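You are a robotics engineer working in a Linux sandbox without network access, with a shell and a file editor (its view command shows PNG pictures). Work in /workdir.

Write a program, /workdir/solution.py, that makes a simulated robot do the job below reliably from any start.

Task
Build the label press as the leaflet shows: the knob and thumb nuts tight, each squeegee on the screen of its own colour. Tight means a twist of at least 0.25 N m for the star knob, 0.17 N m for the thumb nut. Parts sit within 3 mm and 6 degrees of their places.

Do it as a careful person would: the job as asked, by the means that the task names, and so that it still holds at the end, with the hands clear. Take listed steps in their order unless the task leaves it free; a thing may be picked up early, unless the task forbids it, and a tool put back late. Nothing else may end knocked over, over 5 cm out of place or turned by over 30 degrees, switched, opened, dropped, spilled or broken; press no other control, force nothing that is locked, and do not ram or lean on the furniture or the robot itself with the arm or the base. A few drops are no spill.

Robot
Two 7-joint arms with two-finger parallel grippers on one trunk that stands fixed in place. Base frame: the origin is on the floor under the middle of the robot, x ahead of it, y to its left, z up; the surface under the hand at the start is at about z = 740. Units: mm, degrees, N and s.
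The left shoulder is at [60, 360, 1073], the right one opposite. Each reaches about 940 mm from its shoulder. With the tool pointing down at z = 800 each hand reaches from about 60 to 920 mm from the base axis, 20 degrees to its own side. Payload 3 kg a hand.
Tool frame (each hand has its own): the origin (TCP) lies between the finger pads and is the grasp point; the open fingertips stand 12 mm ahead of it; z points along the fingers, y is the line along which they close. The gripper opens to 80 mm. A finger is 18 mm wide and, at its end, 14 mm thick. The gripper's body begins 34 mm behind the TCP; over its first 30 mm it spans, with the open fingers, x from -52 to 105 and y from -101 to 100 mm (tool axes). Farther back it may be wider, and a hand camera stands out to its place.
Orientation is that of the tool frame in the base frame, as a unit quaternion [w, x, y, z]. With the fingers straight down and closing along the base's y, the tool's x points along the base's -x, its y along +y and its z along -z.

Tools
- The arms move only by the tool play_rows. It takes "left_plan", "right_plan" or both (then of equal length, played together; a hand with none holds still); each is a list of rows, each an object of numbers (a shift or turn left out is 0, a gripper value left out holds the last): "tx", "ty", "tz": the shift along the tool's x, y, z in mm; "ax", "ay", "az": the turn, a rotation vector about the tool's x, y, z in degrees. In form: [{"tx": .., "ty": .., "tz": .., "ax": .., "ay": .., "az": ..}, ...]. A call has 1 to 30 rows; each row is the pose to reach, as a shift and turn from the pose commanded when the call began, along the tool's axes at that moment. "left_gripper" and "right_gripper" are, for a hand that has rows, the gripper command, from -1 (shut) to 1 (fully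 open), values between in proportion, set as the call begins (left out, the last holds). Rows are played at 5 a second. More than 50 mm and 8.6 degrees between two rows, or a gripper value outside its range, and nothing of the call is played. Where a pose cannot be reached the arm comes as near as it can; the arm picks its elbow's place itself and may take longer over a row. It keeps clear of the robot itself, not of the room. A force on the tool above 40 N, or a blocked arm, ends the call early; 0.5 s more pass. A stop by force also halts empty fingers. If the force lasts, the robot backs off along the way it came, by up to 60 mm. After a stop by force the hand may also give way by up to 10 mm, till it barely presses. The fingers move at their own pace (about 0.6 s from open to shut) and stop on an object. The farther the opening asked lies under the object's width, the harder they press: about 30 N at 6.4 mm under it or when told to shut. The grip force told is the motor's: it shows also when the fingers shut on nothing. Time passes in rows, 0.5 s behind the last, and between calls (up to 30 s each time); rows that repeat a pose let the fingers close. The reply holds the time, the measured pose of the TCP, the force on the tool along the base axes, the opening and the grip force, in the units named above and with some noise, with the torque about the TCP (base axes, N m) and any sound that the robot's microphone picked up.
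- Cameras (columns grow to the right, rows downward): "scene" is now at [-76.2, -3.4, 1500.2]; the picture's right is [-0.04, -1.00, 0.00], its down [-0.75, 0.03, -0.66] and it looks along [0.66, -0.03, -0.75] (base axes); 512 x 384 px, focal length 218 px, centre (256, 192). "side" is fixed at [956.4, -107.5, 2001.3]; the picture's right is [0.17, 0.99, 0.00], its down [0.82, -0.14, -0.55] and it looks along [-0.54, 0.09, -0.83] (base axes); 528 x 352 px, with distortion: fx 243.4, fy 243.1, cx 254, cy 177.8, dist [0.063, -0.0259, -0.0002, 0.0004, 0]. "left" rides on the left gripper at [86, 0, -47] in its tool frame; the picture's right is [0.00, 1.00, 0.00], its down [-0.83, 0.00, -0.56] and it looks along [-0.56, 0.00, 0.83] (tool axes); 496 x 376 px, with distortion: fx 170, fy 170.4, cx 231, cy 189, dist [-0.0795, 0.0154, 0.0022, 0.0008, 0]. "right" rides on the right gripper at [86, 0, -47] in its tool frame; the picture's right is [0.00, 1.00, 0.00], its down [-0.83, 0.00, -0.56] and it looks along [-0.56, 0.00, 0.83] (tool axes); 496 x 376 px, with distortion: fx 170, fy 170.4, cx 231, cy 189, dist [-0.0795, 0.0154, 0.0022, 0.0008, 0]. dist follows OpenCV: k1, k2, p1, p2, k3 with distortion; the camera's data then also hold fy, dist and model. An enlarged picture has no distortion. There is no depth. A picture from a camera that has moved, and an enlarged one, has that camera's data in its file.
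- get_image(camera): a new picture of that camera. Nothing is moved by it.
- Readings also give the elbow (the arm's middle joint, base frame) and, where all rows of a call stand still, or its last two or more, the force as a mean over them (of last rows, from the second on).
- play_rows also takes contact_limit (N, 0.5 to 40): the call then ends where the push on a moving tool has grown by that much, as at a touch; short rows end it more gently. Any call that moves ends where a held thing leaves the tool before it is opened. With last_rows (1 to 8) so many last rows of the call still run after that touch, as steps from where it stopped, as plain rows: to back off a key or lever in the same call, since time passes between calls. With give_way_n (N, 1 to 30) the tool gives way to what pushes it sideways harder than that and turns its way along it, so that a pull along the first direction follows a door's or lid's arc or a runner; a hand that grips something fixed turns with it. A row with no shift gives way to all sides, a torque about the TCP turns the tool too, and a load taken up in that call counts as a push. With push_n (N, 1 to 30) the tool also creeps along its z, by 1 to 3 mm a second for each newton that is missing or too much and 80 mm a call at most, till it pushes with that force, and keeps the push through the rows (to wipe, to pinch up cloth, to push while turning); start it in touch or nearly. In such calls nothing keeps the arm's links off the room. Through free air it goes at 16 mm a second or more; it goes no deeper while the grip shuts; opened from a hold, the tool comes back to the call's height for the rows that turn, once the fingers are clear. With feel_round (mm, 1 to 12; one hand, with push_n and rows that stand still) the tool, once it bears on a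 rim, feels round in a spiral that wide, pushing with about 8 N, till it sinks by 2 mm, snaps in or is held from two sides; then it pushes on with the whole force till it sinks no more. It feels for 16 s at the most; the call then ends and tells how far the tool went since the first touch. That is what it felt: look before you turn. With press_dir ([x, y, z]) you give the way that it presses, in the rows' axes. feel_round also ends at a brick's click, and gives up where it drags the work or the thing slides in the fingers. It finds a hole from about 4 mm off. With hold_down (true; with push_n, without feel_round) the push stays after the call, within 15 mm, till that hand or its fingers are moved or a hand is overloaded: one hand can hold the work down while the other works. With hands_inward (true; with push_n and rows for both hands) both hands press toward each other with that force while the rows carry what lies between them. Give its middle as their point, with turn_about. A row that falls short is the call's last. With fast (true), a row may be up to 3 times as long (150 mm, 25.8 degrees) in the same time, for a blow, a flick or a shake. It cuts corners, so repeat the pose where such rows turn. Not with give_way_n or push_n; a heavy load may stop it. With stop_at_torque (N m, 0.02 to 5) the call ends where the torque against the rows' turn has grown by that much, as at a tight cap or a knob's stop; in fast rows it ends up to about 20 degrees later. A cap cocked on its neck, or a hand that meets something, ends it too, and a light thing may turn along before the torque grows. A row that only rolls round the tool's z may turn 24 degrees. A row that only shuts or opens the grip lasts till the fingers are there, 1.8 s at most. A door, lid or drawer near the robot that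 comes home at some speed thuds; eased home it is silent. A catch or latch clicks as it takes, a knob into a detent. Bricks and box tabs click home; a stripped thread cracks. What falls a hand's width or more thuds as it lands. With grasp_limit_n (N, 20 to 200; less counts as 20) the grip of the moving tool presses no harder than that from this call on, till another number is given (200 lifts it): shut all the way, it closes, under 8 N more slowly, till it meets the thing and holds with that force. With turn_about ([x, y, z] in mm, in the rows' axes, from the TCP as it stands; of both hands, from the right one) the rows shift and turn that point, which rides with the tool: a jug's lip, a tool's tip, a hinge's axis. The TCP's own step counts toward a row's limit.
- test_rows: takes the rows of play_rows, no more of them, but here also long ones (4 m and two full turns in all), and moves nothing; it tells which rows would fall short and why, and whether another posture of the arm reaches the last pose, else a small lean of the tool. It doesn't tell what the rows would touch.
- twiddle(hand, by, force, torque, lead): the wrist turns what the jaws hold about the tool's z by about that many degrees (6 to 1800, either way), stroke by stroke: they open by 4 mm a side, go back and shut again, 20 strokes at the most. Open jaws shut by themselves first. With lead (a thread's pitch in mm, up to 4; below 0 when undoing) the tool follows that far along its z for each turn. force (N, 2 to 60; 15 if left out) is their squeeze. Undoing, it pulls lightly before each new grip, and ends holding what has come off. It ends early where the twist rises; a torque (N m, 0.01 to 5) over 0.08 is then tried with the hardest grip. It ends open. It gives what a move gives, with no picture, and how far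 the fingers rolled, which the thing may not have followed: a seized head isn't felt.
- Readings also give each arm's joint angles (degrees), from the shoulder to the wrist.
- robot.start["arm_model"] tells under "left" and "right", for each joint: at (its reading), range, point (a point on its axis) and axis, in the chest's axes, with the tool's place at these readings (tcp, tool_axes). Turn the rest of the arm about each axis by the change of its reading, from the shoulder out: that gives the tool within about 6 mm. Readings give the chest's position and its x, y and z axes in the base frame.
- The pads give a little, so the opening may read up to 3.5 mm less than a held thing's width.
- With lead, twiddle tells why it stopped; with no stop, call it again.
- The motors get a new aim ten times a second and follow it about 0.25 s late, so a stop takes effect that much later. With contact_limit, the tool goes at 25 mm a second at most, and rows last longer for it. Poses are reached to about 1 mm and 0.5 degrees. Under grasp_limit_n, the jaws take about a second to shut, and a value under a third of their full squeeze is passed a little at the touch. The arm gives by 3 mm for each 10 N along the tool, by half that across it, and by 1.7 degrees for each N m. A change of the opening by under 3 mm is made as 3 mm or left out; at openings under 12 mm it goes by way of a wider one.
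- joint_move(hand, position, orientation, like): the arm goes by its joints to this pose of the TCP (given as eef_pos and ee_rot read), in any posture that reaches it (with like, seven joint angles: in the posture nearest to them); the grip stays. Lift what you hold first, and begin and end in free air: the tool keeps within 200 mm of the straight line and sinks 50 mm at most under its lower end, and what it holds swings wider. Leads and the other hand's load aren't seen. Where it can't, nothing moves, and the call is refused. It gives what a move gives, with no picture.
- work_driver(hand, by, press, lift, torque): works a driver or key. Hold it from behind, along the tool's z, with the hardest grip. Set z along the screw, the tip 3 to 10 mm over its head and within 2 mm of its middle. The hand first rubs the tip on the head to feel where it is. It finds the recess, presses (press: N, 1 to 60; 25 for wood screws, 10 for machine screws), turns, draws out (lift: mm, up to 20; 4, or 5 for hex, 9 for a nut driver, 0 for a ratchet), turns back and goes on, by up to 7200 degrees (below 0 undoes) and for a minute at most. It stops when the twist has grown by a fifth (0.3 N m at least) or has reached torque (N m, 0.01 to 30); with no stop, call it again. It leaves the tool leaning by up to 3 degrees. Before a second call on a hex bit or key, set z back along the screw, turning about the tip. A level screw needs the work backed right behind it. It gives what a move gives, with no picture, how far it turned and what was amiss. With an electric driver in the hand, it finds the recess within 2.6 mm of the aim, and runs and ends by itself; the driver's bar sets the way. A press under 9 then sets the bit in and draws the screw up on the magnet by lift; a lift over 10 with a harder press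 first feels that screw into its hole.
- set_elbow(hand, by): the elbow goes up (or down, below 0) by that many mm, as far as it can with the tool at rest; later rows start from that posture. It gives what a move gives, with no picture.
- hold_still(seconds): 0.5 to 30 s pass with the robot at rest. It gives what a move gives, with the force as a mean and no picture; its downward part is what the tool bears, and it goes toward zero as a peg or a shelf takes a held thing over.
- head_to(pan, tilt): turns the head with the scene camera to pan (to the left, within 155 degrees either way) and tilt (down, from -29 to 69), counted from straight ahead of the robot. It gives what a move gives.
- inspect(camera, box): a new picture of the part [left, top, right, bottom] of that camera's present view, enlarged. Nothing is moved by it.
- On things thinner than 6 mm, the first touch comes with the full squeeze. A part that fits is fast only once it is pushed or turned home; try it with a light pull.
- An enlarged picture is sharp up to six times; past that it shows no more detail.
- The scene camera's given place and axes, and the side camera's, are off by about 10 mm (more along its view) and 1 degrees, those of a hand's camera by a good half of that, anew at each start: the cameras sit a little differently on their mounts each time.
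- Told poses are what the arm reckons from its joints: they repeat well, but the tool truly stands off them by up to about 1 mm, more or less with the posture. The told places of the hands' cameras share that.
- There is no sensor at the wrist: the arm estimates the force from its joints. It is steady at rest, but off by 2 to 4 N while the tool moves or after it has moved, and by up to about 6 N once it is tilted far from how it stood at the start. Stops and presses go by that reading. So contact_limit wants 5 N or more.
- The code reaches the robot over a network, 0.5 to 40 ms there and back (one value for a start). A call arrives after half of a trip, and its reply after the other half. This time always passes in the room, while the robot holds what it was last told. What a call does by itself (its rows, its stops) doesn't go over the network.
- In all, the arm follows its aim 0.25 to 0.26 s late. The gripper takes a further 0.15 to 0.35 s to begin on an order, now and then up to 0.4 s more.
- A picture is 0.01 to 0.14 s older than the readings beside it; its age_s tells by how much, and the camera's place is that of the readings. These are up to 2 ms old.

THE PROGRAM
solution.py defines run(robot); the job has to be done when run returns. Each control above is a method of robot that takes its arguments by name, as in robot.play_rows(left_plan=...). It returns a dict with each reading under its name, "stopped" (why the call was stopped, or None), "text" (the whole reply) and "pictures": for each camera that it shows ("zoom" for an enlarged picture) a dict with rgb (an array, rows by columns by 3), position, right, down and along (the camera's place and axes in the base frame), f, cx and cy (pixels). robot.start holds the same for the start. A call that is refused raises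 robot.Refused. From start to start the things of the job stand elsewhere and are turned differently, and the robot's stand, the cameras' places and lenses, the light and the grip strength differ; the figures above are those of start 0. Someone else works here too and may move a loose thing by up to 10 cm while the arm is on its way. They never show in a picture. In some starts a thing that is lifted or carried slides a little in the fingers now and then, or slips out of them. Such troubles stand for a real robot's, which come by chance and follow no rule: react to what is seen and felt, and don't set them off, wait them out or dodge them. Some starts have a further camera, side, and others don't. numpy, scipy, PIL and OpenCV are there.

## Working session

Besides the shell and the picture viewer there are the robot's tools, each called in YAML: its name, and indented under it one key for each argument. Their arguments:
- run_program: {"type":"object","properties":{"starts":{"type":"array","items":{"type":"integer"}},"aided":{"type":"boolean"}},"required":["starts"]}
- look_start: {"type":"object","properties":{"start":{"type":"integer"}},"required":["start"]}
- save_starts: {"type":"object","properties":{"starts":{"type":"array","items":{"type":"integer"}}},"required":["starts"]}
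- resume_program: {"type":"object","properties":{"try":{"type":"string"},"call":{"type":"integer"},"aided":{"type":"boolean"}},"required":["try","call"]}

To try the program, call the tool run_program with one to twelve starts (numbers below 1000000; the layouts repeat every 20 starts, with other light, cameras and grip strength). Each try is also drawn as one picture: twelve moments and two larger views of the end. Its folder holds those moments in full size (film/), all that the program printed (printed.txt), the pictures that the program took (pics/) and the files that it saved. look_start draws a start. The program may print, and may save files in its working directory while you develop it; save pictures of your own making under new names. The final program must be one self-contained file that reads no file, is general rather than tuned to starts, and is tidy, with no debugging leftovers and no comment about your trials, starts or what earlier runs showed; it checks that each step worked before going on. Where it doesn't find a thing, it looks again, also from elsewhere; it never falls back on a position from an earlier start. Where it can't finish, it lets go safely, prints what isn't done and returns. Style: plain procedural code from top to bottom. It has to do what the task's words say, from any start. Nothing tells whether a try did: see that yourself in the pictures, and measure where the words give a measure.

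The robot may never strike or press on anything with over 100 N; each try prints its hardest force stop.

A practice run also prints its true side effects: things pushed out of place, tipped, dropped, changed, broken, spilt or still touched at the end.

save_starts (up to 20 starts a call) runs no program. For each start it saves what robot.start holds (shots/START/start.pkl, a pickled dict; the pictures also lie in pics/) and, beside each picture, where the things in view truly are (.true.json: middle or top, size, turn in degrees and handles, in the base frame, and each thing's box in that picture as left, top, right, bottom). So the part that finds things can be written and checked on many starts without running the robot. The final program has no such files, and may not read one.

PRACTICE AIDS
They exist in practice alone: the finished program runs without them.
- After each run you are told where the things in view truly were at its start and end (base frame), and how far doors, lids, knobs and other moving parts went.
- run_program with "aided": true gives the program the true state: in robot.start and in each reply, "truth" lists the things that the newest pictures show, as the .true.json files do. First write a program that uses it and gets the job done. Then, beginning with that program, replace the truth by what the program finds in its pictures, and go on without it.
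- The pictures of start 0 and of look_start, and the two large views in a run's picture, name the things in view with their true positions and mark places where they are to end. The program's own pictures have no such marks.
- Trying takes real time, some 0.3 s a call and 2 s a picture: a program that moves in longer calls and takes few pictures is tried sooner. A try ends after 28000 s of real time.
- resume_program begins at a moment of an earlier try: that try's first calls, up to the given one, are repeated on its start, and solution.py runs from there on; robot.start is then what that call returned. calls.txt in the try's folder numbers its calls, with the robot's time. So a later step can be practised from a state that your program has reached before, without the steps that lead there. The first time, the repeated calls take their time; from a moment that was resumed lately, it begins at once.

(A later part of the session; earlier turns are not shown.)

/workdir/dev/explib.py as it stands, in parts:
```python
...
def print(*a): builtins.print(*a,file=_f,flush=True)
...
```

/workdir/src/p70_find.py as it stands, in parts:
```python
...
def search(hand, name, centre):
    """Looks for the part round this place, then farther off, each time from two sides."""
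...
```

run_program:
  starts: [1,3,4,6,9,11,12,14,15,17,18,19]
  aided: true

```text
start 1: the program ran to its end; ended at 1278 s after 798 calls; force stops 0; side effects: none; picture: runs/018_start1/film.png
truly, at the start (base frame, mm): press base middle [674.0, -4.0, 793.0], turned -75.0 degrees; label platen middle [718.0, -407.0, 771.0], turned -90.0 degrees; spacer tube middle [627.0, -416.0, 764.0], turned -90.0 degrees; brass ring middle [544.0, -195.0, 754.0], turned -90.0 degrees; white collar middle [544.0, -265.0, 753.0], turned -90.0 degrees; cross hub middle [672.0, -261.0, 764.0], turned -90.0 degrees; lock pin middle [547.0, -415.0, 774.0], turned -90.0 degrees; black label screen middle [695.0, 423.0, 762.0], turned -91.0 degrees; black label squeegee middle [648.0, 210.0, 769.0], turned -1.0 degrees; red label screen middle [693.0, 305.0, 762.0], turned -91.0 degrees; red label squeegee middle [728.0, 209.0, 769.0], turned -1.0 degrees; yellow label screen middle [529.0, 426.0, 762.0], turned -91.0 degrees; yellow label squeegee middle [488.0, 213.0, 769.0], turned -1.0 degrees; blue label screen middle [527.0, 308.0, 762.0], turned -91.0 degrees; blue label squeegee middle [568.0, 211.0, 769.0], turned -1.0 degrees; star knob middle [538.0, -340.0, 759.0], turned -90.0 degrees
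truly, at the end (base frame, mm): press base middle [539.0, -19.0, 793.0], turned -89.0 degrees; label platen middle [466.0, -21.0, 775.0], turned -89.0 degrees; spacer tube middle [589.0, -19.0, 768.0], turned -59.0 degrees; brass ring middle [588.0, -19.0, 788.0], turned -98.0 degrees; white collar middle [590.0, -19.0, 827.0], turned -60.0 degrees; cross hub middle [589.0, -19.0, 808.0], turned -89.0 degrees; lock pin middle [554.0, -55.0, 796.0], turned -90.0 degrees; black label screen middle [492.0, -21.0, 814.0], turned -89.0 degrees; black label squeegee middle [426.0, -22.0, 834.0], turned 92.0 degrees; red label screen middle [591.0, -116.0, 814.0], turned 1.0 degrees; red label squeegee middle [592.0, -183.0, 826.0], turned 1.0 degrees; yellow label screen middle [685.0, -18.0, 814.0], turned 91.0 degrees; yellow label squeegee middle [751.0, -18.0, 835.0], turned -89.0 degrees; blue label screen middle [588.0, 78.0, 814.0], turned -179.0 degrees; blue label squeegee middle [587.0, 147.0, 824.0], turned 1.0 degrees; star knob middle [589.0, -19.0, 841.0], turned -78.0 degrees

start 3: the program ran to its end; ended at 1029 s after 627 calls; force stops 0; side effects: press nut is still touched; picture: runs/018_start3/film.png
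truly, at the start (base frame, mm): press base middle [604.0, 9.0, 793.0], turned -83.0 degrees; label platen middle [730.0, -422.0, 771.0], turned -92.0 degrees; spacer tube middle [640.0, -429.0, 764.0], turned -92.0 degrees; brass ring middle [562.0, -206.0, 754.0], turned -92.0 degrees; white collar middle [560.0, -276.0, 753.0], turned -92.0 degrees; cross hub middle [688.0, -276.0, 764.0], turned -92.0 degrees; lock pin middle [560.0, -427.0, 774.0], turned -92.0 degrees; black label screen middle [724.0, 450.0, 762.0], turned -90.0 degrees; black label squeegee middle [680.0, 236.0, 769.0], turned 0.0 degrees; red label screen middle [723.0, 332.0, 762.0], turned -90.0 degrees; red label squeegee middle [760.0, 235.0, 769.0], turned 0.0 degrees; yellow label screen middle [558.0, 451.0, 762.0], turned -90.0 degrees; yellow label squeegee middle [520.0, 237.0, 769.0], turned 0.0 degrees; blue label screen middle [557.0, 333.0, 762.0], turned -90.0 degrees; blue label squeegee middle [600.0, 236.0, 769.0], turned 0.0 degrees; star knob middle [552.0, -351.0, 759.0], turned -92.0 degrees
truly, at the end (base frame, mm): press base middle [538.0, -9.0, 793.0], turned -86.0 degrees; label platen middle [465.0, -14.0, 775.0], turned -86.0 degrees; spacer tube middle [588.0, -6.0, 768.0], turned -58.0 degrees; brass ring middle [588.0, -5.0, 788.0], turned -94.0 degrees; white collar middle [588.0, -5.0, 827.0], turned -58.0 degrees; cross hub middle [588.0, -5.0, 808.0], turned -86.0 degrees; lock pin middle [554.0, -43.0, 796.0], turned -88.0 degrees; black label screen middle [492.0, -11.0, 814.0], turned -87.0 degrees; black label squeegee middle [680.0, 236.0, 769.0], turned 0.0 degrees; red label screen middle [593.0, -100.0, 814.0], turned 3.0 degrees; red label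 squeegee middle [760.0, 235.0, 769.0], turned 0.0 degrees; yellow label screen middle [684.0, 1.0, 814.0], turned 94.0 degrees; yellow label squeegee middle [520.0, 237.0, 769.0], turned 0.0 degrees; blue label screen middle [582.0, 90.0, 814.0], turned -176.0 degrees; blue label squeegee middle [600.0, 236.0, 769.0], turned 0.0 degrees; star knob middle [588.0, -5.0, 841.0], turned -131.0 degrees
gave up black nut
Not done: the black nut could not be fitted

start 4: the program ran to its end; ended at 252 s after 147 calls; force stops 0; side effects: none; picture: runs/018_start4/film.png
truly, at the start (base frame, mm): press base middle [633.0, -28.0, 793.0], turned -110.0 degrees; label platen middle [717.0, -451.0, 771.0], turned -94.0 degrees; spacer tube middle [626.0, -455.0, 764.0], turned -94.0 degrees; brass ring middle [556.0, -230.0, 754.0], turned -94.0 degrees; white collar middle [551.0, -300.0, 753.0], turned -94.0 degrees; cross hub middle [679.0, -303.0, 764.0], turned -94.0 degrees; lock pin middle [547.0, -450.0, 774.0], turned -94.0 degrees; black label screen middle [696.0, 450.0, 762.0], turned -88.0 degrees; black label squeegee middle [662.0, 234.0, 769.0], turned 2.0 degrees; red label screen middle [701.0, 332.0, 762.0], turned -88.0 degrees; red label squeegee middle [742.0, 237.0, 769.0], turned 2.0 degrees; yellow label screen middle [530.0, 443.0, 762.0], turned -88.0 degrees; yellow label squeegee middle [502.0, 228.0, 769.0], turned 2.0 degrees; blue label screen middle [535.0, 325.0, 762.0], turned -88.0 degrees; blue label squeegee middle [582.0, 231.0, 769.0], turned 2.0 degrees; star knob middle [542.0, -374.0, 759.0], turned -94.0 degrees
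truly, at the end (base frame, mm): press base middle [538.0, -20.0, 793.0], turned -96.0 degrees; label platen middle [464.0, -13.0, 775.0], turned -6.0 degrees; spacer tube middle [626.0, -455.0, 764.0], turned -84.0 degrees; brass ring middle [556.0, -230.0, 754.0], turned -94.0 degrees; white collar middle [551.0, -300.0, 753.0], turned -94.0 degrees; cross hub middle [679.0, -303.0, 764.0], turned -94.0 degrees; black label screen middle [696.0, 450.0, 762.0], turned -88.0 degrees; black label squeegee middle [662.0, 234.0, 769.0], turned 2.0 degrees; red label screen middle [701.0, 332.0, 762.0], turned -88.0 degrees; red label squeegee middle [742.0, 237.0, 769.0], turned 2.0 degrees; yellow label screen middle [530.0, 443.0, 762.0], turned -88.0 degrees; yellow label squeegee middle [502.0, 228.0, 769.0], turned 2.0 degrees; blue label screen middle [535.0, 325.0, 762.0], turned -88.0 degrees; blue label squeegee middle [582.0, 231.0, 769.0], turned 2.0 degrees; star knob middle [542.0, -374.0, 759.0], turned -94.0 degrees; thumb nut middle [484.0, -230.0, 757.0], turned -94.0 degrees
gave up spacer
Not done: the spacer was not found

start 6: the program ran to its end; ended at 1316 s after 824 calls; force stops 0; side effects: none; picture: runs/018_start6/film.png
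truly, at the start (base frame, mm): press base middle [621.0, 47.0, 793.0], turned -72.0 degrees; label platen middle [721.0, -434.0, 771.0], turned -89.0 degrees; spacer tube middle [632.0, -446.0, 764.0], turned -89.0 degrees; brass ring middle [541.0, -229.0, 754.0], turned -89.0 degrees; white collar middle [543.0, -299.0, 753.0], turned -89.0 degrees; cross hub middle [671.0, -290.0, 764.0], turned -89.0 degrees; lock pin middle [552.0, -448.0, 774.0], turned -89.0 degrees; black label screen middle [706.0, 449.0, 762.0], turned -94.0 degrees; black label squeegee middle [648.0, 239.0, 769.0], turned -4.0 degrees; red label screen middle [698.0, 331.0, 762.0], turned -94.0 degrees; red label squeegee middle [728.0, 233.0, 769.0], turned -4.0 degrees; yellow label screen middle [540.0, 461.0, 762.0], turned -94.0 degrees; yellow label squeegee middle [489.0, 250.0, 769.0], turned -4.0 degrees; blue label screen middle [532.0, 343.0, 762.0], turned -94.0 degrees; blue label squeegee middle [569.0, 244.0, 769.0], turned -4.0 degrees; star knob middle [540.0, -374.0, 759.0], turned -89.0 degrees
truly, at the end (base frame, mm): press base middle [537.0, 4.0, 793.0], turned -79.0 degrees; label platen middle [464.0, -10.0, 775.0], turned -79.0 degrees; spacer tube middle [586.0, 14.0, 768.0], turned -47.0 degrees; brass ring middle [586.0, 14.0, 788.0], turned -78.0 degrees; white collar middle [586.0, 14.0, 827.0], turned -47.0 degrees; cross hub middle [586.0, 14.0, 808.0], turned -79.0 degrees; lock pin middle [557.0, -28.0, 796.0], turned -48.0 degrees; black label screen middle [491.0, -5.0, 814.0], turned -79.0 degrees; black label squeegee middle [425.0, -17.0, 830.0], turned -79.0 degrees; red label screen middle [604.0, -82.0, 814.0], turned 11.0 degrees; red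 label squeegee middle [617.0, -147.0, 830.0], turned 11.0 degrees; yellow label screen middle [679.0, 32.0, 814.0], turned 101.0 degrees; yellow label squeegee middle [744.0, 45.0, 835.0], turned -79.0 degrees; blue label screen middle [567.0, 107.0, 814.0], turned -168.0 degrees; blue label squeegee middle [555.0, 172.0, 835.0], turned 11.0 degrees; star knob middle [586.0, 14.0, 841.0], turned -75.0 degrees

start 9: the program ran to its end; ended at 1306 s after 803 calls; force stops 0; side effects: none; picture: runs/018_start9/film.png
truly, at the start (base frame, mm): press base middle [593.0, -15.0, 793.0], turned -103.0 degrees; label platen middle [720.0, -437.0, 771.0], turned -94.0 degrees; spacer tube middle [629.0, -441.0, 764.0], turned -94.0 degrees; brass ring middle [560.0, -216.0, 754.0], turned -94.0 degrees; white collar middle [555.0, -285.0, 753.0], turned -94.0 degrees; cross hub middle [683.0, -289.0, 764.0], turned -94.0 degrees; lock pin middle [550.0, -435.0, 774.0], turned -94.0 degrees; black label screen middle [717.0, 415.0, 762.0], turned -92.0 degrees; black label squeegee middle [667.0, 202.0, 769.0], turned -2.0 degrees; red label screen middle [713.0, 297.0, 762.0], turned -92.0 degrees; red label squeegee middle [747.0, 200.0, 769.0], turned -2.0 degrees; yellow label screen middle [551.0, 420.0, 762.0], turned -92.0 degrees; yellow label squeegee middle [507.0, 207.0, 769.0], turned -2.0 degrees; blue label screen middle [547.0, 302.0, 762.0], turned -92.0 degrees; blue label squeegee middle [587.0, 205.0, 769.0], turned -2.0 degrees; star knob middle [545.0, -360.0, 759.0], turned -94.0 degrees
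truly, at the end (base frame, mm): press base middle [539.0, -18.0, 793.0], turned -93.0 degrees; label platen middle [465.0, -14.0, 775.0], turned -92.0 degrees; spacer tube middle [589.0, -20.0, 768.0], turned -67.0 degrees; brass ring middle [588.0, -21.0, 788.0], turned -103.0 degrees; white collar middle [588.0, -21.0, 827.0], turned -69.0 degrees; cross hub middle [589.0, -21.0, 808.0], turned -93.0 degrees; lock pin middle [552.0, -54.0, 796.0], turned -97.0 degrees; black label screen middle [492.0, -15.0, 814.0], turned -93.0 degrees; black label squeegee middle [425.0, -12.0, 830.0], turned -93.0 degrees; red label screen middle [584.0, -116.0, 814.0], turned -4.0 degrees; red label squeegee middle [579.0, -182.0, 834.0], turned -4.0 degrees; yellow label screen middle [686.0, -27.0, 814.0], turned 87.0 degrees; yellow label squeegee middle [752.0, -30.0, 833.0], turned 87.0 degrees; blue label screen middle [594.0, 76.0, 814.0], turned 177.0 degrees; blue label squeegee middle [599.0, 144.0, 826.0], turned -3.0 degrees; star knob middle [588.0, -21.0, 841.0], turned -88.0 degrees

start 11: the program ran to its end; ended at 1310 s after 797 calls; force stops 0; side effects: none; picture: runs/018_start11/film.png
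truly, at the start (base frame, mm): press base middle [646.0, -4.0, 793.0], turned -113.0 degrees; label platen middle [735.0, -392.0, 771.0], turned -83.0 degrees; spacer tube middle [647.0, -413.0, 764.0], turned -83.0 degrees; brass ring middle [536.0, -205.0, 754.0], turned -83.0 degrees; white collar middle [544.0, -274.0, 753.0], turned -83.0 degrees; cross hub middle [671.0, -254.0, 764.0], turned -83.0 degrees; lock pin middle [567.0, -423.0, 774.0], turned -83.0 degrees; black label screen middle [713.0, 405.0, 762.0], turned -97.0 degrees; black label squeegee middle [646.0, 198.0, 769.0], turned -7.0 degrees; red label screen middle [699.0, 288.0, 762.0], turned -97.0 degrees; red label squeegee middle [725.0, 188.0, 769.0], turned -7.0 degrees; yellow label screen middle [548.0, 424.0, 762.0], turned -97.0 degrees; yellow label squeegee middle [487.0, 216.0, 769.0], turned -7.0 degrees; blue label screen middle [535.0, 307.0, 762.0], turned -97.0 degrees; blue label squeegee middle [566.0, 207.0, 769.0], turned -7.0 degrees; star knob middle [548.0, -349.0, 759.0], turned -83.0 degrees
truly, at the end (base frame, mm): press base middle [535.0, -12.0, 793.0], turned -95.0 degrees; label platen middle [462.0, -5.0, 775.0], turned -6.0 degrees; spacer tube middle [584.0, -18.0, 768.0], turned -46.0 degrees; brass ring middle [585.0, -17.0, 788.0], turned -88.0 degrees; white collar middle [585.0, -17.0, 827.0], turned -96.0 degrees; cross hub middle [585.0, -17.0, 808.0], turned -96.0 degrees; lock pin middle [546.0, -49.0, 796.0], turned -58.0 degrees; black label screen middle [489.0, -8.0, 814.0], turned -96.0 degrees; black label squeegee middle [423.0, -1.0, 830.0], turned 84.0 degrees; red label screen middle [577.0, -114.0, 814.0], turned -5.0 degrees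; red label squeegee middle [571.0, -181.0, 826.0], turned -6.0 degrees; yellow label screen middle [680.0, -26.0, 814.0], turned 84.0 degrees; yellow label squeegee middle [746.0, -33.0, 835.0], turned -96.0 degrees; blue label screen middle [595.0, 80.0, 814.0], turned 174.0 degrees; blue label squeegee middle [601.0, 147.0, 826.0], turned -6.0 degrees; star knob middle [585.0, -17.0, 841.0], turned -28.0 degrees

start 12: the program ran to its end; ended at 799 s after 445 calls; force stops 0; side effects: none; picture: runs/018_start12/film.png
truly, at the start (base frame, mm): press base middle [652.0, -12.0, 793.0], turned -91.0 degrees; label platen middle [709.0, -449.0, 771.0], turned -90.0 degrees; spacer tube middle [619.0, -459.0, 764.0], turned -90.0 degrees; brass ring middle [534.0, -239.0, 754.0], turned -90.0 degrees; white collar middle [534.0, -309.0, 753.0], turned -90.0 degrees; cross hub middle [662.0, -304.0, 764.0], turned -90.0 degrees; lock pin middle [539.0, -459.0, 774.0], turned -90.0 degrees; black label screen middle [707.0, 426.0, 762.0], turned -89.0 degrees; black label squeegee middle [669.0, 211.0, 769.0], turned 1.0 degrees; red label screen middle [710.0, 308.0, 762.0], turned -89.0 degrees; red label squeegee middle [749.0, 213.0, 769.0], turned 1.0 degrees; yellow label screen middle [541.0, 422.0, 762.0], turned -89.0 degrees; yellow label squeegee middle [509.0, 207.0, 769.0], turned 1.0 degrees; blue label screen middle [544.0, 304.0, 762.0], turned -89.0 degrees; blue label squeegee middle [589.0, 209.0, 769.0], turned 1.0 degrees; star knob middle [529.0, -384.0, 759.0], turned -90.0 degrees
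truly, at the end (base frame, mm): press base middle [534.0, -18.0, 793.0], turned -90.0 degrees; label platen middle [461.0, -16.0, 775.0], turned -90.0 degrees; spacer tube middle [584.0, -18.0, 768.0], turned -53.0 degrees; brass ring middle [584.0, -18.0, 788.0], turned -91.0 degrees; white collar middle [585.0, -18.0, 827.0], turned -60.0 degrees; cross hub middle [585.0, -18.0, 808.0], turned -90.0 degrees; lock pin middle [549.0, -54.0, 796.0], turned -60.0 degrees; black label screen middle [709.0, 428.0, 762.0], turned -88.0 degrees; black label squeegee middle [669.0, 211.0, 769.0], turned 1.0 degrees; red label screen middle [583.0, -114.0, 814.0], turned 0.0 degrees; red label squeegee middle [749.0, 213.0, 769.0], turned 1.0 degrees; yellow label screen middle [680.0, -18.0, 814.0], turned 90.0 degrees; yellow label squeegee middle [509.0, 207.0, 769.0], turned 1.0 degrees; blue label screen middle [544.0, 304.0, 762.0], turned -89.0 degrees; blue label squeegee middle [589.0, 209.0, 769.0], turned 1.0 degrees; star knob middle [584.0, -18.0, 841.0], turned -19.0 degrees
gave up black screen
Not done: the black screen was not found

start 14: the program ran to its end; ended at 1259 s after 772 calls; force stops 0; side effects: none; picture: runs/018_start14/film.png
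truly, at the start (base frame, mm): press base middle [612.0, 17.0, 793.0], turned -58.0 degrees; label platen middle [730.0, -406.0, 771.0], turned -88.0 degrees; spacer tube middle [641.0, -419.0, 764.0], turned -88.0 degrees; brass ring middle [550.0, -201.0, 754.0], turned -88.0 degrees; white collar middle [552.0, -271.0, 753.0], turned -88.0 degrees; cross hub middle [680.0, -262.0, 764.0], turned -88.0 degrees; lock pin middle [561.0, -421.0, 774.0], turned -88.0 degrees; black label screen middle [700.0, 420.0, 762.0], turned -89.0 degrees; black label squeegee middle [660.0, 206.0, 769.0], turned 1.0 degrees; red label screen middle [702.0, 302.0, 762.0], turned -89.0 degrees; red label squeegee middle [740.0, 207.0, 769.0], turned 1.0 degrees; yellow label screen middle [534.0, 418.0, 762.0], turned -89.0 degrees; yellow label squeegee middle [500.0, 203.0, 769.0], turned 1.0 degrees; blue label screen middle [536.0, 300.0, 762.0], turned -89.0 degrees; blue label squeegee middle [580.0, 204.0, 769.0], turned 1.0 degrees; star knob middle [549.0, -346.0, 759.0], turned -88.0 degrees
truly, at the end (base frame, mm): press base middle [572.0, 15.0, 793.0], turned -67.0 degrees; label platen middle [505.0, -15.0, 775.0], turned -67.0 degrees; spacer tube middle [618.0, 34.0, 768.0], turned -53.0 degrees; brass ring middle [618.0, 34.0, 788.0], turned -149.0 degrees; white collar middle [618.0, 34.0, 827.0], turned -96.0 degrees; cross hub middle [618.0, 35.0, 808.0], turned -67.0 degrees; lock pin middle [599.0, -12.0, 796.0], turned -65.0 degrees; black label screen middle [529.0, -3.0, 814.0], turned -67.0 degrees; black label squeegee middle [467.0, -28.0, 830.0], turned 113.0 degrees; red label screen middle [656.0, -55.0, 814.0], turned 23.0 degrees; red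 label squeegee middle [683.0, -117.0, 825.0], turned 23.0 degrees; yellow label screen middle [707.0, 72.0, 814.0], turned 113.0 degrees; yellow label squeegee middle [500.0, 203.0, 769.0], turned 1.0 degrees; blue label screen middle [581.0, 122.0, 814.0], turned -157.0 degrees; blue label squeegee middle [580.0, 204.0, 769.0], turned 1.0 degrees; star knob middle [618.0, 34.0, 841.0], turned -54.0 degrees
gave up yellow squeegee
gave up blue squeegee

start 15: the program ran to its end; ended at 1332 s after 816 calls; force stops 0; side effects: none; picture: runs/018_start15/film.png
truly, at the start (base frame, mm): press base middle [602.0, 25.0, 793.0], turned -65.0 degrees; label platen middle [732.0, -418.0, 771.0], turned -86.0 degrees; spacer tube middle [643.0, -435.0, 764.0], turned -86.0 degrees; brass ring middle [542.0, -222.0, 754.0], turned -86.0 degrees; white collar middle [547.0, -291.0, 753.0], turned -86.0 degrees; cross hub middle [674.0, -277.0, 764.0], turned -86.0 degrees; lock pin middle [563.0, -441.0, 774.0], turned -86.0 degrees; black label screen middle [698.0, 426.0, 762.0], turned -95.0 degrees; black label squeegee middle [636.0, 217.0, 769.0], turned -5.0 degrees; red label screen middle [687.0, 309.0, 762.0], turned -95.0 degrees; red label squeegee middle [716.0, 210.0, 769.0], turned -5.0 degrees; yellow label screen middle [532.0, 441.0, 762.0], turned -95.0 degrees; yellow label squeegee middle [477.0, 231.0, 769.0], turned -5.0 degrees; blue label screen middle [522.0, 323.0, 762.0], turned -95.0 degrees; blue label squeegee middle [556.0, 224.0, 769.0], turned -5.0 degrees; star knob middle [547.0, -367.0, 759.0], turned -86.0 degrees
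truly, at the end (base frame, mm): press base middle [536.0, 4.0, 793.0], turned -75.0 degrees; label platen middle [465.0, -15.0, 775.0], turned -75.0 degrees; spacer tube middle [584.0, 18.0, 768.0], turned -39.0 degrees; brass ring middle [585.0, 18.0, 788.0], turned -70.0 degrees; white collar middle [585.0, 18.0, 827.0], turned -71.0 degrees; cross hub middle [585.0, 18.0, 808.0], turned -74.0 degrees; lock pin middle [559.0, -27.0, 796.0], turned 179.0 degrees; black label screen middle [493.0, -8.0, 814.0], turned -75.0 degrees; black label squeegee middle [430.0, -27.0, 835.0], turned -75.0 degrees; red label screen middle [611.0, -76.0, 814.0], turned 15.0 degrees; red label squeegee middle [629.0, -141.0, 825.0], turned 15.0 degrees; yellow label screen middle [679.0, 43.0, 814.0], turned 105.0 degrees; yellow label squeegee middle [744.0, 62.0, 825.0], turned -75.0 degrees; blue label screen middle [559.0, 111.0, 814.0], turned -164.0 degrees; blue label squeegee middle [539.0, 177.0, 823.0], turned 16.0 degrees; star knob middle [584.0, 18.0, 841.0], turned -73.0 degrees

start 17: the program ran to its end; ended at 1267 s after 781 calls; force stops 0; side effects: none; picture: runs/018_start17/film.png
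truly, at the start (base frame, mm): press base middle [593.0, 23.0, 793.0], turned -91.0 degrees; label platen middle [739.0, -435.0, 771.0], turned -83.0 degrees; spacer tube middle [650.0, -455.0, 764.0], turned -83.0 degrees; brass ring middle [541.0, -247.0, 754.0], turned -83.0 degrees; white collar middle [549.0, -316.0, 753.0], turned -83.0 degrees; cross hub middle [675.0, -297.0, 764.0], turned -83.0 degrees; lock pin middle [571.0, -465.0, 774.0], turned -83.0 degrees; black label screen middle [684.0, 440.0, 762.0], turned -88.0 degrees; black label squeegee middle [650.0, 224.0, 769.0], turned 2.0 degrees; red label screen middle [689.0, 322.0, 762.0], turned -88.0 degrees; red label squeegee middle [730.0, 227.0, 769.0], turned 2.0 degrees; yellow label screen middle [518.0, 433.0, 762.0], turned -88.0 degrees; yellow label squeegee middle [490.0, 218.0, 769.0], turned 2.0 degrees; blue label screen middle [523.0, 315.0, 762.0], turned -88.0 degrees; blue label squeegee middle [570.0, 221.0, 769.0], turned 2.0 degrees; star knob middle [552.0, -391.0, 759.0], turned -83.0 degrees
truly, at the end (base frame, mm): press base middle [537.0, -9.0, 793.0], turned -88.0 degrees; label platen middle [464.0, -11.0, 775.0], turned -88.0 degrees; brass ring middle [587.0, -6.0, 788.0], turned -82.0 degrees; white collar middle [588.0, -7.0, 827.0], turned -81.0 degrees; cross hub middle [587.0, -7.0, 808.0], turned -87.0 degrees; lock pin middle [553.0, -45.0, 796.0], turned -50.0 degrees; black label screen middle [491.0, -12.0, 814.0], turned -87.0 degrees; black label squeegee middle [424.0, -15.0, 830.0], turned -87.0 degrees; red label screen middle [593.0, -104.0, 814.0], turned 3.0 degrees; red label squeegee middle [595.0, -173.0, 824.0], turned 3.0 degrees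; yellow label screen middle [684.0, -2.0, 814.0], turned 92.0 degrees; yellow label squeegee middle [753.0, -1.0, 823.0], turned -88.0 degrees; blue label screen middle [583.0, 90.0, 814.0], turned -177.0 degrees; blue label squeegee middle [581.0, 158.0, 825.0], turned 3.0 degrees; star knob middle [587.0, -7.0, 841.0], turned -76.0 degrees; thumb nut middle [470.0, 177.0, 752.0], turned 159.0 degrees

start 18: the program ran to its end; ended at 1275 s after 774 calls; force stops 0; side effects: none; picture: runs/018_start18/film.png
truly, at the start (base frame, mm): press base middle [600.0, -22.0, 793.0], turned -95.0 degrees; label platen middle [722.0, -398.0, 771.0], turned -91.0 degrees; spacer tube middle [631.0, -405.0, 764.0], turned -91.0 degrees; brass ring middle [552.0, -183.0, 754.0], turned -91.0 degrees; white collar middle [550.0, -253.0, 753.0], turned -91.0 degrees; cross hub middle [678.0, -252.0, 764.0], turned -91.0 degrees; lock pin middle [551.0, -403.0, 774.0], turned -91.0 degrees; black label screen middle [687.0, 417.0, 762.0], turned -85.0 degrees; black label squeegee middle [661.0, 200.0, 769.0], turned 5.0 degrees; red label screen middle [696.0, 299.0, 762.0], turned -85.0 degrees; red label squeegee middle [741.0, 207.0, 769.0], turned 5.0 degrees; yellow label screen middle [521.0, 404.0, 762.0], turned -85.0 degrees; yellow label squeegee middle [502.0, 187.0, 769.0], turned 5.0 degrees; blue label screen middle [531.0, 286.0, 762.0], turned -85.0 degrees; blue label squeegee middle [581.0, 194.0, 769.0], turned 5.0 degrees; star knob middle [543.0, -328.0, 759.0], turned -91.0 degrees
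truly, at the end (base frame, mm): press base middle [538.0, -19.0, 793.0], turned -91.0 degrees; label platen middle [464.0, -17.0, 775.0], turned -91.0 degrees; spacer tube middle [587.0, -21.0, 768.0], turned -72.0 degrees; brass ring middle [588.0, -21.0, 788.0], turned -100.0 degrees; white collar middle [588.0, -20.0, 827.0], turned -61.0 degrees; cross hub middle [587.0, -21.0, 808.0], turned -92.0 degrees; lock pin middle [551.0, -55.0, 796.0], turned -93.0 degrees; black label screen middle [491.0, -18.0, 814.0], turned -91.0 degrees; black label squeegee middle [424.0, -17.0, 830.0], turned -91.0 degrees; red label screen middle [585.0, -118.0, 814.0], turned -2.0 degrees; red label squeegee middle [583.0, -185.0, 826.0], turned -2.0 degrees; yellow label screen middle [684.0, -23.0, 814.0], turned 88.0 degrees; yellow label squeegee middle [752.0, -25.0, 827.0], turned -91.0 degrees; blue label screen middle [590.0, 76.0, 814.0], turned 178.0 degrees; blue label squeegee middle [592.0, 144.0, 826.0], turned -2.0 degrees; star knob middle [588.0, -21.0, 841.0], turned -75.0 degrees

start 19: the program ran to its end; ended at 970 s after 574 calls; force stops 0; side effects: press nut is still touched; picture: runs/018_start19/film.png
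truly, at the start (base frame, mm): press base middle [645.0, 44.0, 793.0], turned -74.0 degrees; label platen middle [739.0, -435.0, 771.0], turned -85.0 degrees; spacer tube middle [650.0, -454.0, 764.0], turned -85.0 degrees; brass ring middle [545.0, -242.0, 754.0], turned -85.0 degrees; white collar middle [552.0, -312.0, 753.0], turned -85.0 degrees; cross hub middle [679.0, -295.0, 764.0], turned -85.0 degrees; lock pin middle [570.0, -461.0, 774.0], turned -85.0 degrees; black label screen middle [686.0, 445.0, 762.0], turned -85.0 degrees; black label squeegee middle [663.0, 228.0, 769.0], turned 5.0 degrees; red label screen middle [697.0, 328.0, 762.0], turned -85.0 degrees; red label squeegee middle [743.0, 235.0, 769.0], turned 5.0 degrees; yellow label screen middle [521.0, 429.0, 762.0], turned -85.0 degrees; yellow label squeegee middle [504.0, 213.0, 769.0], turned 5.0 degrees; blue label screen middle [532.0, 312.0, 762.0], turned -85.0 degrees; blue label squeegee middle [584.0, 220.0, 769.0], turned 5.0 degrees; star knob middle [554.0, -387.0, 759.0], turned -85.0 degrees
truly, at the end (base frame, mm): press base middle [535.0, -4.0, 793.0], turned -84.0 degrees; label platen middle [462.0, -12.0, 775.0], turned -84.0 degrees; spacer tube middle [584.0, 2.0, 768.0], turned -44.0 degrees; brass ring middle [584.0, 2.0, 788.0], turned -79.0 degrees; white collar middle [584.0, 2.0, 827.0], turned -80.0 degrees; cross hub middle [584.0, 2.0, 808.0], turned -84.0 degrees; lock pin middle [553.0, -37.0, 796.0], turned -79.0 degrees; black label screen middle [489.0, -8.0, 814.0], turned -84.0 degrees; black label squeegee middle [663.0, 228.0, 769.0], turned 5.0 degrees; red label screen middle [595.0, -93.0, 814.0], turned 6.0 degrees; red label squeegee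 middle [743.0, 235.0, 769.0], turned 5.0 degrees; yellow label screen middle [679.0, 13.0, 814.0], turned 96.0 degrees; yellow label squeegee middle [504.0, 213.0, 769.0], turned 5.0 degrees; blue label screen middle [574.0, 97.0, 814.0], turned -174.0 degrees; blue label squeegee middle [584.0, 220.0, 769.0], turned 5.0 degrees; star knob middle [584.0, 2.0, 841.0], turned -80.0 degrees
gave up yellow nut
Not done: the yellow nut could not be fitted
```

```bash
cd /workdir; for d in runs/018_*; do echo == $d; grep -E "TROUBLE|GAVE|REFUSED|SOUND|Trace|Error|end;" $d/log.txt | cut -c1-230; cat $d/printed.txt | cut -c1-200; done
```

```text
== runs/018_start1
[540|927] TROUBLE yellow nut the yellow nut did not go in <650.00 -16.30 840.30 | 1.78 -178.39 -0.00> 23.80
[586|998] TROUBLE black nut the black nut did not go in <522.60 -18.60 840.50 | 0.72 -179.20 0.18> 23.80
[622|1054] TROUBLE blue nut the blue nut did not come up <472.30 -268.90 796.60 | -46.72 173.59 0.18> 0.00
[798|1278] end; cpu 87.45 pics 145
== runs/018_start11
[518|935] TROUBLE yellow nut the yellow nut did not go in <648.90 -24.80 839.00 | 8.27 179.69 -0.72> 23.60
[530|947] TROUBLE yellow nut the yellow nut did not go in <648.20 -24.60 838.80 | -8.21 -178.21 0.18> 23.60
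[542|960] TROUBLE yellow nut the yellow nut did not go in <645.70 -24.50 839.20 | -7.95 -176.50 -0.88> 23.60
[626|1093] TROUBLE blue nut the blue nut did not go in <592.30 44.10 838.50 | 120.89 -131.80 2.15> 23.60
[640|1107] TROUBLE blue nut the blue nut did not go in <592.60 41.90 838.50 | 119.78 -131.52 4.09> 23.60
[797|1310] end; cpu 81.15 pics 142
== runs/018_start12
[412|744] TROUBLE black screen the black screen slipped <461.20 -17.30 901.30 | 180.00 0.36 0.36> 0.00
[445|798] GAVE UP black screen the black screen was not found
[445|798] end; cpu 79.36 pics 86
gave up black screen
Not done: the black screen was not found
== runs/018_start14
[544|934] TROUBLE yellow nut the yellow nut did not come up <483.60 -417.60 798.00 | -46.69 173.48 0.36> 0.00
[571|967]   SOUND ['heard: thud']
[571|967] TROUBLE yellow nut the right hand was stopped on its way: stopped in row 8 (right hand): the held thing left the tool; the commanded pose is now the measured one <588.00 -198.70 901.00 | 41.89 -174.94 -0.18> 0.00
[611|1013] TROUBLE yellow nut the yellow nut did not go in <672.90 58.10 840.50 | 35.43 -174.49 0.71> 23.80
[737|1216] TROUBLE yellow squeegee there is no room to grip the yellow squeegee <680.90 -113.70 899.50 | -99.51 -149.44 -0.00> 64.60
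[737|1216] TROUBLE yellow squeegee there is no room to grip the yellow squeegee <680.90 -113.70 899.50 | -99.51 -149.44 -0.00> 64.60
[737|1216] TROUBLE yellow squeegee there is no room to grip the yellow squeegee <680.90 -113.70 899.50 | -99.51 -149.44 -0.00> 64.60
[737|1216] TROUBLE yellow squeegee there is no room to grip the yellow squeegee <680.90 -113.70 899.50 | -99.51 -149.44 -0.00> 64.60
[737|1216] GAVE UP yellow squeegee the yellow squeegee could not be fitted
[772|1260] TROUBLE blue squeegee there is no room to grip the blue squeegee <469.60 -28.70 900.20 | 99.09 149.99 -0.90> 24.50
[772|1260] TROUBLE blue squeegee there is no room to grip the blue squeegee <469.60 -28.70 900.20 | 99.09 149.99 -0.90> 24.50
[772|1260] TROUBLE blue squeegee there is no room to grip the blue squeegee <469.60 -28.70 900.20 | 99.09 149.99 -0.90> 24.50
[772|1260] TROUBLE blue squeegee there is no room to grip the blue squeegee <469.60 -28.70 900.20 | 99.09 149.99 -0.90> 24.50
[772|1260] GAVE UP blue squeegee the blue squeegee could not be fitted
[772|1260] end; cpu 87.97 pics 140
gave up yellow squeegee
gave up blue squeegee
== runs/018_start15
[587|1031] TROUBLE black nut the black nut did not go in <521.00 -0.40 840.40 | 24.47 -176.82 -0.00> 23.60
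[633|1102] TROUBLE blue nut the blue nut did not go in <569.00 76.40 839.90 | 141.89 -108.65 3.04> 23.60
[647|1115] TROUBLE blue nut the blue nut did not go in <569.40 75.00 840.00 | 142.38 -108.21 2.68> 23.60
[659|1128] TROUBLE blue nut the blue nut did not go in <569.50 75.50 840.10 | 141.89 -108.47 2.50> 23.60
[816|1332] end; cpu 89.22 pics 148
== runs/018_start17
[536|937] TROUBLE yellow nut the yellow nut did not go in <648.50 -3.60 840.80 | 4.27 -178.00 0.71> 23.60
[548|949] TROUBLE yellow nut the yellow nut did not go in <646.20 -3.80 841.20 | 4.23 -176.05 0.88> 23.60
[781|1267] end; cpu 86.22 pics 140
== runs/018_start18
[385|718] TROUBLE yellow screen the yellow screen did not come up <549.30 407.30 792.20 | 179.74 7.20 0.36> 0.00
[774|1274] end; cpu 82.47 pics 141
== runs/018_start19
[533|928] TROUBLE yellow nut the yellow nut did not go in <645.40 9.40 838.90 | 9.61 -177.56 0.36> 23.70
[545|940] TROUBLE yellow nut the yellow nut did not go in <644.80 9.80 838.90 | 9.44 -177.69 0.53> 23.70
[561|956] TROUBLE yellow nut the yellow nut did not go in <644.60 9.20 839.00 | 9.41 -177.23 0.18> 23.70
[573|968] TROUBLE yellow nut the yellow nut did not go in <645.00 9.30 839.00 | 9.43 -177.57 0.18> 23.70
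[574|970] GAVE UP yellow nut the yellow nut could not be fitted
[574|970] end; cpu 79.57 pics 105
gave up yellow nut
Not done: the yellow nut could not be fitted
== runs/018_start3
[518|896] TROUBLE yellow nut the yellow nut did not go in <648.50 -1.10 839.10 | 6.79 -178.50 -0.18> 23.90
[530|909] TROUBLE yellow nut the yellow nut did not go in <649.00 -0.80 839.20 | 5.72 -178.53 0.18> 23.90
[542|921] TROUBLE yellow nut the yellow nut did not go in <645.80 -1.70 839.20 | 5.67 -176.93 0.18> 23.90
[590|992] TROUBLE black nut the black nut did not go in <522.00 -9.10 838.60 | 5.00 -178.55 0.89> 23.90
[602|1004] TROUBLE black nut the black nut did not go in <521.60 -8.80 838.50 | 5.00 -178.55 0.71> 23.90
[614|1016] TROUBLE black nut the black nut did not go in <521.80 -8.90 838.60 | 5.00 -178.67 0.54> 23.90
[626|1028] TROUBLE black nut the black nut did not go in <521.00 -9.00 838.50 | 5.18 -178.78 0.54> 23.90
[627|1029] GAVE UP black nut the black nut could not be fitted
[627|1029] end; cpu 74.83 pics 113
gave up black nut
Not done: the black nut could not be fitted
== runs/018_start4
[127|226] TROUBLE spacer the spacer slipped <626.10 32.40 899.50 | 81.36 -160.56 -0.00> 0.00
[147|252] GAVE UP spacer the spacer was not found
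[147|252] end; cpu 53.26 pics 34
gave up spacer
Not done: the spacer was not found
== runs/018_start6
[321|470] TROUBLE knob the knob did not go in <586.50 14.90 864.00 | 63.52 -168.42 -0.18> 37.10
[335|484] TROUBLE knob the knob did not go in <584.90 15.10 864.20 | -63.48 168.31 0.00> 37.10
[559|959] TROUBLE yellow nut the yellow nut did not go in <642.90 25.50 840.70 | 17.47 -177.42 0.53> 23.70
[643|1089] TROUBLE blue nut the blue nut did not go in <573.30 72.50 840.90 | 138.10 -113.44 2.68> 23.70
[655|1101] TROUBLE blue nut the blue nut did not go in <573.40 73.30 841.30 | 137.42 -113.54 3.03> 23.70
[667|1113] TROUBLE blue nut the blue nut did not go in <573.90 70.00 841.30 | 136.69 -113.08 5.15> 23.70
[824|1316] end; cpu 86.97 pics 148
== runs/018_start9
[482|879] TROUBLE red nut the red nut did not go in <586.10 -84.20 838.50 | -123.59 130.23 -0.18> 23.80
[494|890] TROUBLE red nut the red nut did not go in <585.60 -87.50 839.60 | 123.51 -130.15 1.44> 23.80
[510|906] TROUBLE red nut the red nut did not go in <584.90 -90.10 839.80 | 122.62 -129.22 3.03> 23.80
[562|978] TROUBLE yellow nut the yellow nut did not go in <650.90 -23.30 840.60 | -4.10 -178.23 0.36> 23.80
[608|1048] TROUBLE black nut the black nut did not go in <526.40 -16.60 840.40 | -4.32 -179.83 0.18> 23.60
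[803|1306] end; cpu 81.29 pics 142
```

```bash
cd /workdir
awk '/== state yellow nut/,/== state black nut/' runs/018_start19/log.txt | grep -v posture | cut -c1-170; echo; for d in runs/018_*; do grep -E "\] insert (knob|.* nut)" $d/log.txt | sed -E 's/.*insert //; s/ (True|False) / /' | awk -v d=${d##*start} '{printf "%s: %s\n", d, $0}' | cut -c1-75; done | column -c 200
```

```text
[505|894] == state yellow nut
[509|900]    fit nut [95] sup 0.82 d <0.21 -0.69 -0.01 | -0.00 -0.00 0.00> at [ 493.35 -463.02  748.79] 0.00
[513|904]    fit nut [96] sup 0.75 d <-0.48 -0.49 -0.20 | -0.00 0.00 0.00> at [ 492.88 -463.51  748.59] 0.00
[513|904]    fit nut [95, 96] sup 0.78 d <0.51 0.39 -0.42 | 0.00 0.00 0.00> at [ 493.39 -463.12  748.17] 0.00
[520|911]    fit nut [97] sup 0.80 d <-0.06 -0.04 0.12 | 0.00 0.01 -0.03> at [ 493.44 -463.16  748.05] 0.00
[520|911]    fit nut [97] sup 0.79 d <-0.90 0.01 0.54 | 0.00 0.43 -0.00> at [ 494.21 -463.15  747.51] 0.00
[525|919]    fit hub [98] sup 0.88 d <0.19 -0.49 0.15 | 0.00 0.01 -0.12> at [583.86   2.5  791.91] -84.20
[529|922]    fit hub [98, 99] sup 0.89 d <-0.04 0.03 0.20 | -0.00 0.00 0.01> at [583.88   2.54 792.11] -84.20
[529|922]    fit nut [99] sup 0.79 d <-2.86 0.04 1.73 | -0.07 -1.93 -0.05> at [652.26  10.11 825.4 ] 5.50
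[529|922] slide yellow nut <-2.86 0.04 1.73 | -0.07 -1.93 -0.05> 0.79
[532|927]   stopped play_rows stopped in row 9 (right hand): the force on the tool changed by as much as was asked; the commanded pose now l
[533|928] insert yellow nut True [0.36 0.34 9.1 ] [-0.4 -0.1  0.3]
[533|928] TROUBLE yellow nut the yellow nut did not go in <645.40 9.40 838.90 | 9.61 -177.56 0.36> 23.70
[537|932]    fit hub [100] sup 0.90 d <-0.29 -0.13 -0.09 | -0.00 0.01 0.00> at [583.72   2.82 792.02] -84.20
[541|935]    fit hub [100, 101] sup 0.89 d <0.10 -0.01 0.03 | 0.00 0.01 -0.05> at [583.73   2.72 792.04] -84.30
[541|935]    fit nut [101] sup 0.76 d <0.24 -0.00 -0.14 | -0.06 0.02 -0.07> at [647.98   9.41 827.23] 5.50
[541|935] slide yellow nut <0.24 -0.00 -0.14 | -0.06 0.02 -0.07> 0.76
[544|940]   stopped play_rows stopped in row 9 (right hand): the force on the tool changed by as much as was asked; the commanded pose now l
[545|940] insert yellow nut True [-0.09  0.62  9.16] [-0.5 -0.5 -0.5]
[545|940] TROUBLE yellow nut the yellow nut did not go in <644.80 9.80 838.90 | 9.44 -177.69 0.53> 23.70
[549|944]    fit hub [102] sup 0.88 d <0.06 -0.05 -0.10 | -0.00 0.01 0.10> at [583.69   2.66 791.95] -84.20
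[553|947]    fit hub [102, 103] sup 0.87 d <0.07 -0.03 -0.16 | -0.00 0.01 -0.03> at [583.66   2.59 791.78] -84.20
[553|947]    fit nut [103] sup 0.74 d <-0.53 -0.04 0.35 | -0.02 -0.47 -0.02> at [648.4    8.76 826.64] 5.90
[553|947] slide yellow nut <-0.53 -0.04 0.35 | -0.02 -0.47 -0.02> 0.74
[560|955]   stopped play_rows stopped in row 10 (right hand): the force on the tool changed by as much as was asked; the commanded pose now 
[561|956] insert yellow nut True [-0.23  0.09  9.53] [ 0.8 -0.2 -0.1]
[561|956] TROUBLE yellow nut the yellow nut did not go in <644.60 9.20 839.00 | 9.41 -177.23 0.18> 23.70
[565|960]    fit hub [104] sup 0.88 d <0.11 0.09 -0.00 | -0.00 0.01 0.02> at [583.76   2.48 791.78] -84.20
[569|963]    fit hub [104, 105] sup 0.90 d <-0.04 0.01 0.04 | -0.00 0.00 0.02> at [583.77   2.52 791.82] -84.20
[569|963]    fit nut [105] sup 0.79 d <0.62 -0.01 -0.35 | -0.06 -0.19 -0.09> at [647.94   9.02 827.36] 6.00
[569|963] slide yellow nut <0.62 -0.01 -0.35 | -0.06 -0.19 -0.09> 0.79
[572|967]   stopped play_rows stopped in row 10 (right hand): the force on the tool changed by as much as was asked; the commanded pose now 
[573|968] insert yellow nut True [0.07 0.23 9.49] [-0.2 -0.2 -0.8]
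[573|968] TROUBLE yellow nut the yellow nut did not go in <645.00 9.30 839.00 | 9.43 -177.57 0.18> 23.70
[574|970] GAVE UP yellow nut the yellow nut could not be fitted
[574|970] end; cpu 79.57 pics 105
bash: column: command not found
```

```bash
cd /workdir; python3 - <<'E'
import re,glob,collections,numpy as np
S=collections.defaultdict(list)
for d in sorted(glob.glob('runs/018_*')):
    for l in open(d+'/log.txt'):
        m=re.search(r'\] slide (.*) <(.*) \| (.*)> (.*)',l)
        if m:
            v=np.array((m[2]+' '+m[3]+' '+m[4]).split(),float);k=m[1].split()[-1];S[k].append(v)
            if k!='nut' and (np.abs(v[:3]).max()>0.9 or np.abs(v[3:6]).max()>1.2): print(d[9:],l.strip())
np.set_printoptions(precision=2,suppress=True)
for k,v in S.items(): v=np.array(v);print(k,len(v),'mad',np.median(np.abs(v[:,:6]),0)*1.48,'sup',np.percentile(v[:,6],[0,10,50]))
C=collections.defaultdict(list)
for d in sorted(glob.glob('runs/018_*')):
    for l in open(d+'/log.txt'):
        m=re.search(r'\] check (.*) <(.*) \| (.*)> (.*)',l)
        if m: C[m[1].split()[-1]].append(np.array((m[2]+' '+m[3]+' '+m[4]).split(),float))
for k,v in C.items(): v=np.array(v);print('check',k,len(v),'max',np.abs(v[:,:6]).max(0),'sup',np.percentile(v[:,6],[0,10,50]))
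I=collections.defaultdict(list)
for d in sorted(glob.glob('runs/018_*')):
    for l in open(d+'/log.txt'):
        m=re.search(r'\] insert (.*) (True|False) \[(.*)\] \[(.*)\]',l)
        if m: I[m[1].split()[-1]].append((m[2][0],round(float(m[3].split()[2]),1)))
for k,v in I.items():
    if k not in('nut','knob'): print(k,' '.join(f'{a}{b}' for a,b in v))
E
grep -h -c swing runs/018_*/log.txt | tr '\n' ' '
```

```text
start1 [322|460] slide knob <1.30 -0.13 -0.51 | -0.07 0.07 0.23> 0.78
start1 [432|782] slide black screen <-0.01 0.10 1.79 | 0.11 -0.21 0.05> 0.34
start1 [723|1192] slide yellow squeegee <-1.09 0.03 0.06 | 0.13 0.90 -0.16> 0.96
start1 [756|1230] slide black squeegee <-0.94 -0.43 0.50 | 0.02 -1.22 0.09> 1.00
start1 [789|1267] slide blue squeegee <-0.57 -0.54 0.94 | -0.12 -2.93 2.80> 0.47
start11 [227|346] slide pin <0.05 -0.05 -0.15 | 0.02 1.30 0.01> 0.76
start11 [295|428] slide knob <0.41 -0.24 -0.57 | 0.10 1.71 -0.55> 0.76
start11 [755|1260] slide black squeegee <-0.86 -0.32 0.50 | 0.02 -1.40 0.13> 0.99
start11 [788|1298] slide blue squeegee <-0.96 -0.34 0.53 | 0.14 -1.09 -0.03> 1.00
start12 [199|304] slide hub <1.44 -0.46 -0.43 | -0.19 -1.77 -0.16> 0.48
start12 [302|432] slide knob <1.29 0.04 -0.66 | 0.10 0.96 0.40> 0.71
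start14 [199|310] slide ring <4.40 0.19 -1.40 | -0.03 -4.71 -0.04> 0.65
start15 [772|1280] slide black squeegee <0.85 -0.20 1.26 | 0.14 -3.40 0.31> 0.87
start15 [807|1320] slide blue squeegee <-1.25 -0.26 0.67 | 0.06 0.28 0.01> 1.00
start17 [218|340] slide hub <1.56 0.69 -0.02 | 0.30 -2.93 -0.47> 0.53
start17 [698|1174] slide yellow squeegee <0.65 0.06 2.67 | 0.04 -7.98 -0.38> 0.87
start17 [735|1216] slide black squeegee <0.36 0.00 -1.09 | -0.03 2.32 0.09> 0.91
start17 [772|1255] slide blue squeegee <-0.80 -0.54 0.50 | 0.00 -1.93 -0.00> 1.00
start18 [356|681] slide red screen <-0.48 0.09 -1.18 | -0.02 0.24 -0.08> 0.35
start18 [732|1225] slide black squeegee <0.95 -0.04 -1.19 | -0.14 1.95 0.06> 0.94
start18 [765|1262] slide blue squeegee <-1.35 -0.40 0.69 | 0.12 0.06 -0.09> 1.00
start3 [298|430] slide knob <1.53 -0.22 -0.68 | 0.06 0.45 0.01> 0.80
start6 [317|465] slide knob <-0.33 0.01 -0.20 | -0.02 1.66 -0.39> 0.72
start6 [329|476] slide knob <-0.16 -0.03 -0.29 | -0.04 1.83 -0.31> 0.77
start6 [343|490] slide knob <0.15 -0.03 -0.43 | -0.03 1.98 -0.34> 0.74
start6 [780|1267] slide black squeegee <-0.54 -0.11 -0.62 | 0.13 2.09 0.00> 0.93
start6 [815|1304] slide blue squeegee <-0.33 -0.40 0.30 | 0.03 -2.64 0.07> 0.99
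start9 [687|1169] slide red squeegee <1.02 0.17 1.00 | -0.03 -5.46 -0.48> 0.89
start9 [792|1292] slide blue squeegee <-0.99 -0.61 0.48 | -0.00 -1.44 -0.00> 0.98
platen 12 mad [0.04 0.04 0.07 0.07 0.12 0.12] sup [0.59 0.82 0.98]
spacer 11 mad [0.07 0.03 0.04 0.12 0.06 0.01] sup [0.92 0.93 0.97]
ring 11 mad [0.07 0.01 0.06 0.01 0.01 0.  ] sup [0.65 0.98 1.  ]
hub 11 mad [0.12 0.1  0.03 0.04 0.03 0.04] sup [0.48 0.53 0.86]
pin 11 mad [0.1  0.06 0.12 0.03 0.7  0.01] sup [0.76 0.79 0.84]
collar 11 mad [0.22 0.01 0.09 0.04 0.15 0.  ] sup [0.97 0.97 0.98]
knob 13 mad [0.62 0.06 0.58 0.04 0.62 0.34] sup [0.71 0.72 0.77]
screen 42 mad [0.38 0.09 0.49 0.07 0.22 0.09] sup [0.31 0.38 0.71]
nut 69 mad [3.09 0.12 2.03 0.04 2.01 0.03] sup [0.57 0.66 0.75]
squeegee 30 mad [0.78 0.09 0.61 0.12 1.12 0.1 ] sup [0.47 0.89 0.99]
check platen 12 max [0.58 0.62 0.96 0.5  0.35 0.48] sup [0.89 0.91 1.  ]
check spacer 11 max [0.48 0.8  0.78 0.24 0.25 0.  ] sup [0.88 0.94 0.96]
check ring 11 max [0.59 0.84 0.92 0.34 0.13 0.  ] sup [0.95 0.95 0.96]
check hub 11 max [0.76 0.61 0.65 0.13 0.18 0.5 ] sup [0.79 0.81 0.85]
check pin 11 max [0.91 0.27 1.73 1.64 1.2  0.  ] sup [0.82 0.87 0.9 ]
check collar 11 max [0.68 1.25 0.5  0.3  0.3  0.  ] sup [0.95 0.96 0.97]
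check knob 11 max [ 0.6   1.    1.31  1.81  1.4  13.84] sup [0.33 0.34 0.38]
check screen 42 max [0.86 0.92 1.32 0.84 0.77 0.64] sup [0.6  0.67 0.76]
check nut 35 max [0.52 1.08 6.64 2.81 1.8  0.03] sup [0.18 0.3  0.52]
check squeegee 30 max [0.45 1.22 5.33 4.52 1.31 3.97] sup [0.21 0.32 0.78]
platen F0.8 T6.1 T0.3 T0.6 F0.4 F0.4 F0.5 F1.0 T0.8 F0.2 F0.4 F0.7
spacer F32.8 F33.0 F33.2 F33.0 F33.0 F33.4 F32.7 F33.0 F33.5 F32.8 F32.4
ring F20.5 F19.5 F20.4 T51.8 F20.3 F20.3 F19.6 F20.6 F20.1 F20.3 F20.5
hub F0.2 F0.6 T3.4 F0.4 F0.4 T4.0 F0.8 F0.5 F0.7 F0.3 F0.1
pin F-0.4 F-0.8 F-0.3 F-0.8 F-0.8 F-0.5 F-0.9 F-0.4 F-0.3 T-0.0 F-0.9
collar F0.4 F0.2 F0.1 T0.5 F0.4 F-0.1 F0.4 F0.3 F-0.2 F0.1 T6.4
screen T5.2 F-0.0 T11.6 T0.1 F0.2 F-0.3 T11.8 F-0.0 F0.5 F0.0 F-0.4 F-0.2 F-0.4 F-0.0 F-0.3 F-0.3 F0.1 F0.2 T3.9 T3.6 F0.1 T11.6 T3.8 T2.7 F-0.2 F-0.4 F-0.1 F-0.5 T11.9 T11.6 F0.4 F0.1 T0.2 F1.5 F0.3 F0.4 T3.3 F0.6 F0.2 F0.2 F0.1 T1.5
squeegee F-1.7 F-0.8 F-1.1 T8.0 F-0.8 F0.1 F-1.1 F-0.4 F-0.6 F-1.4 F-1.0 F-1.0 F0.1 F-1.1 F-0.6 F-0.8 F-1.1 F-1.8 F-1.8 F-0.8 F-1.0 F-1.2 F-1.2 F-0.4 F-1.0 F-1.2 F-1.0 F-1.2 F-1.2 F-1.1
2 1 2 2 2 1 2 1 3 1 1 1 
```

```bash
cd /workdir/dev; python3 show.py 018_start19 0.8 3 97 99 101 96 98r 95
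```

```text
(no output)
```

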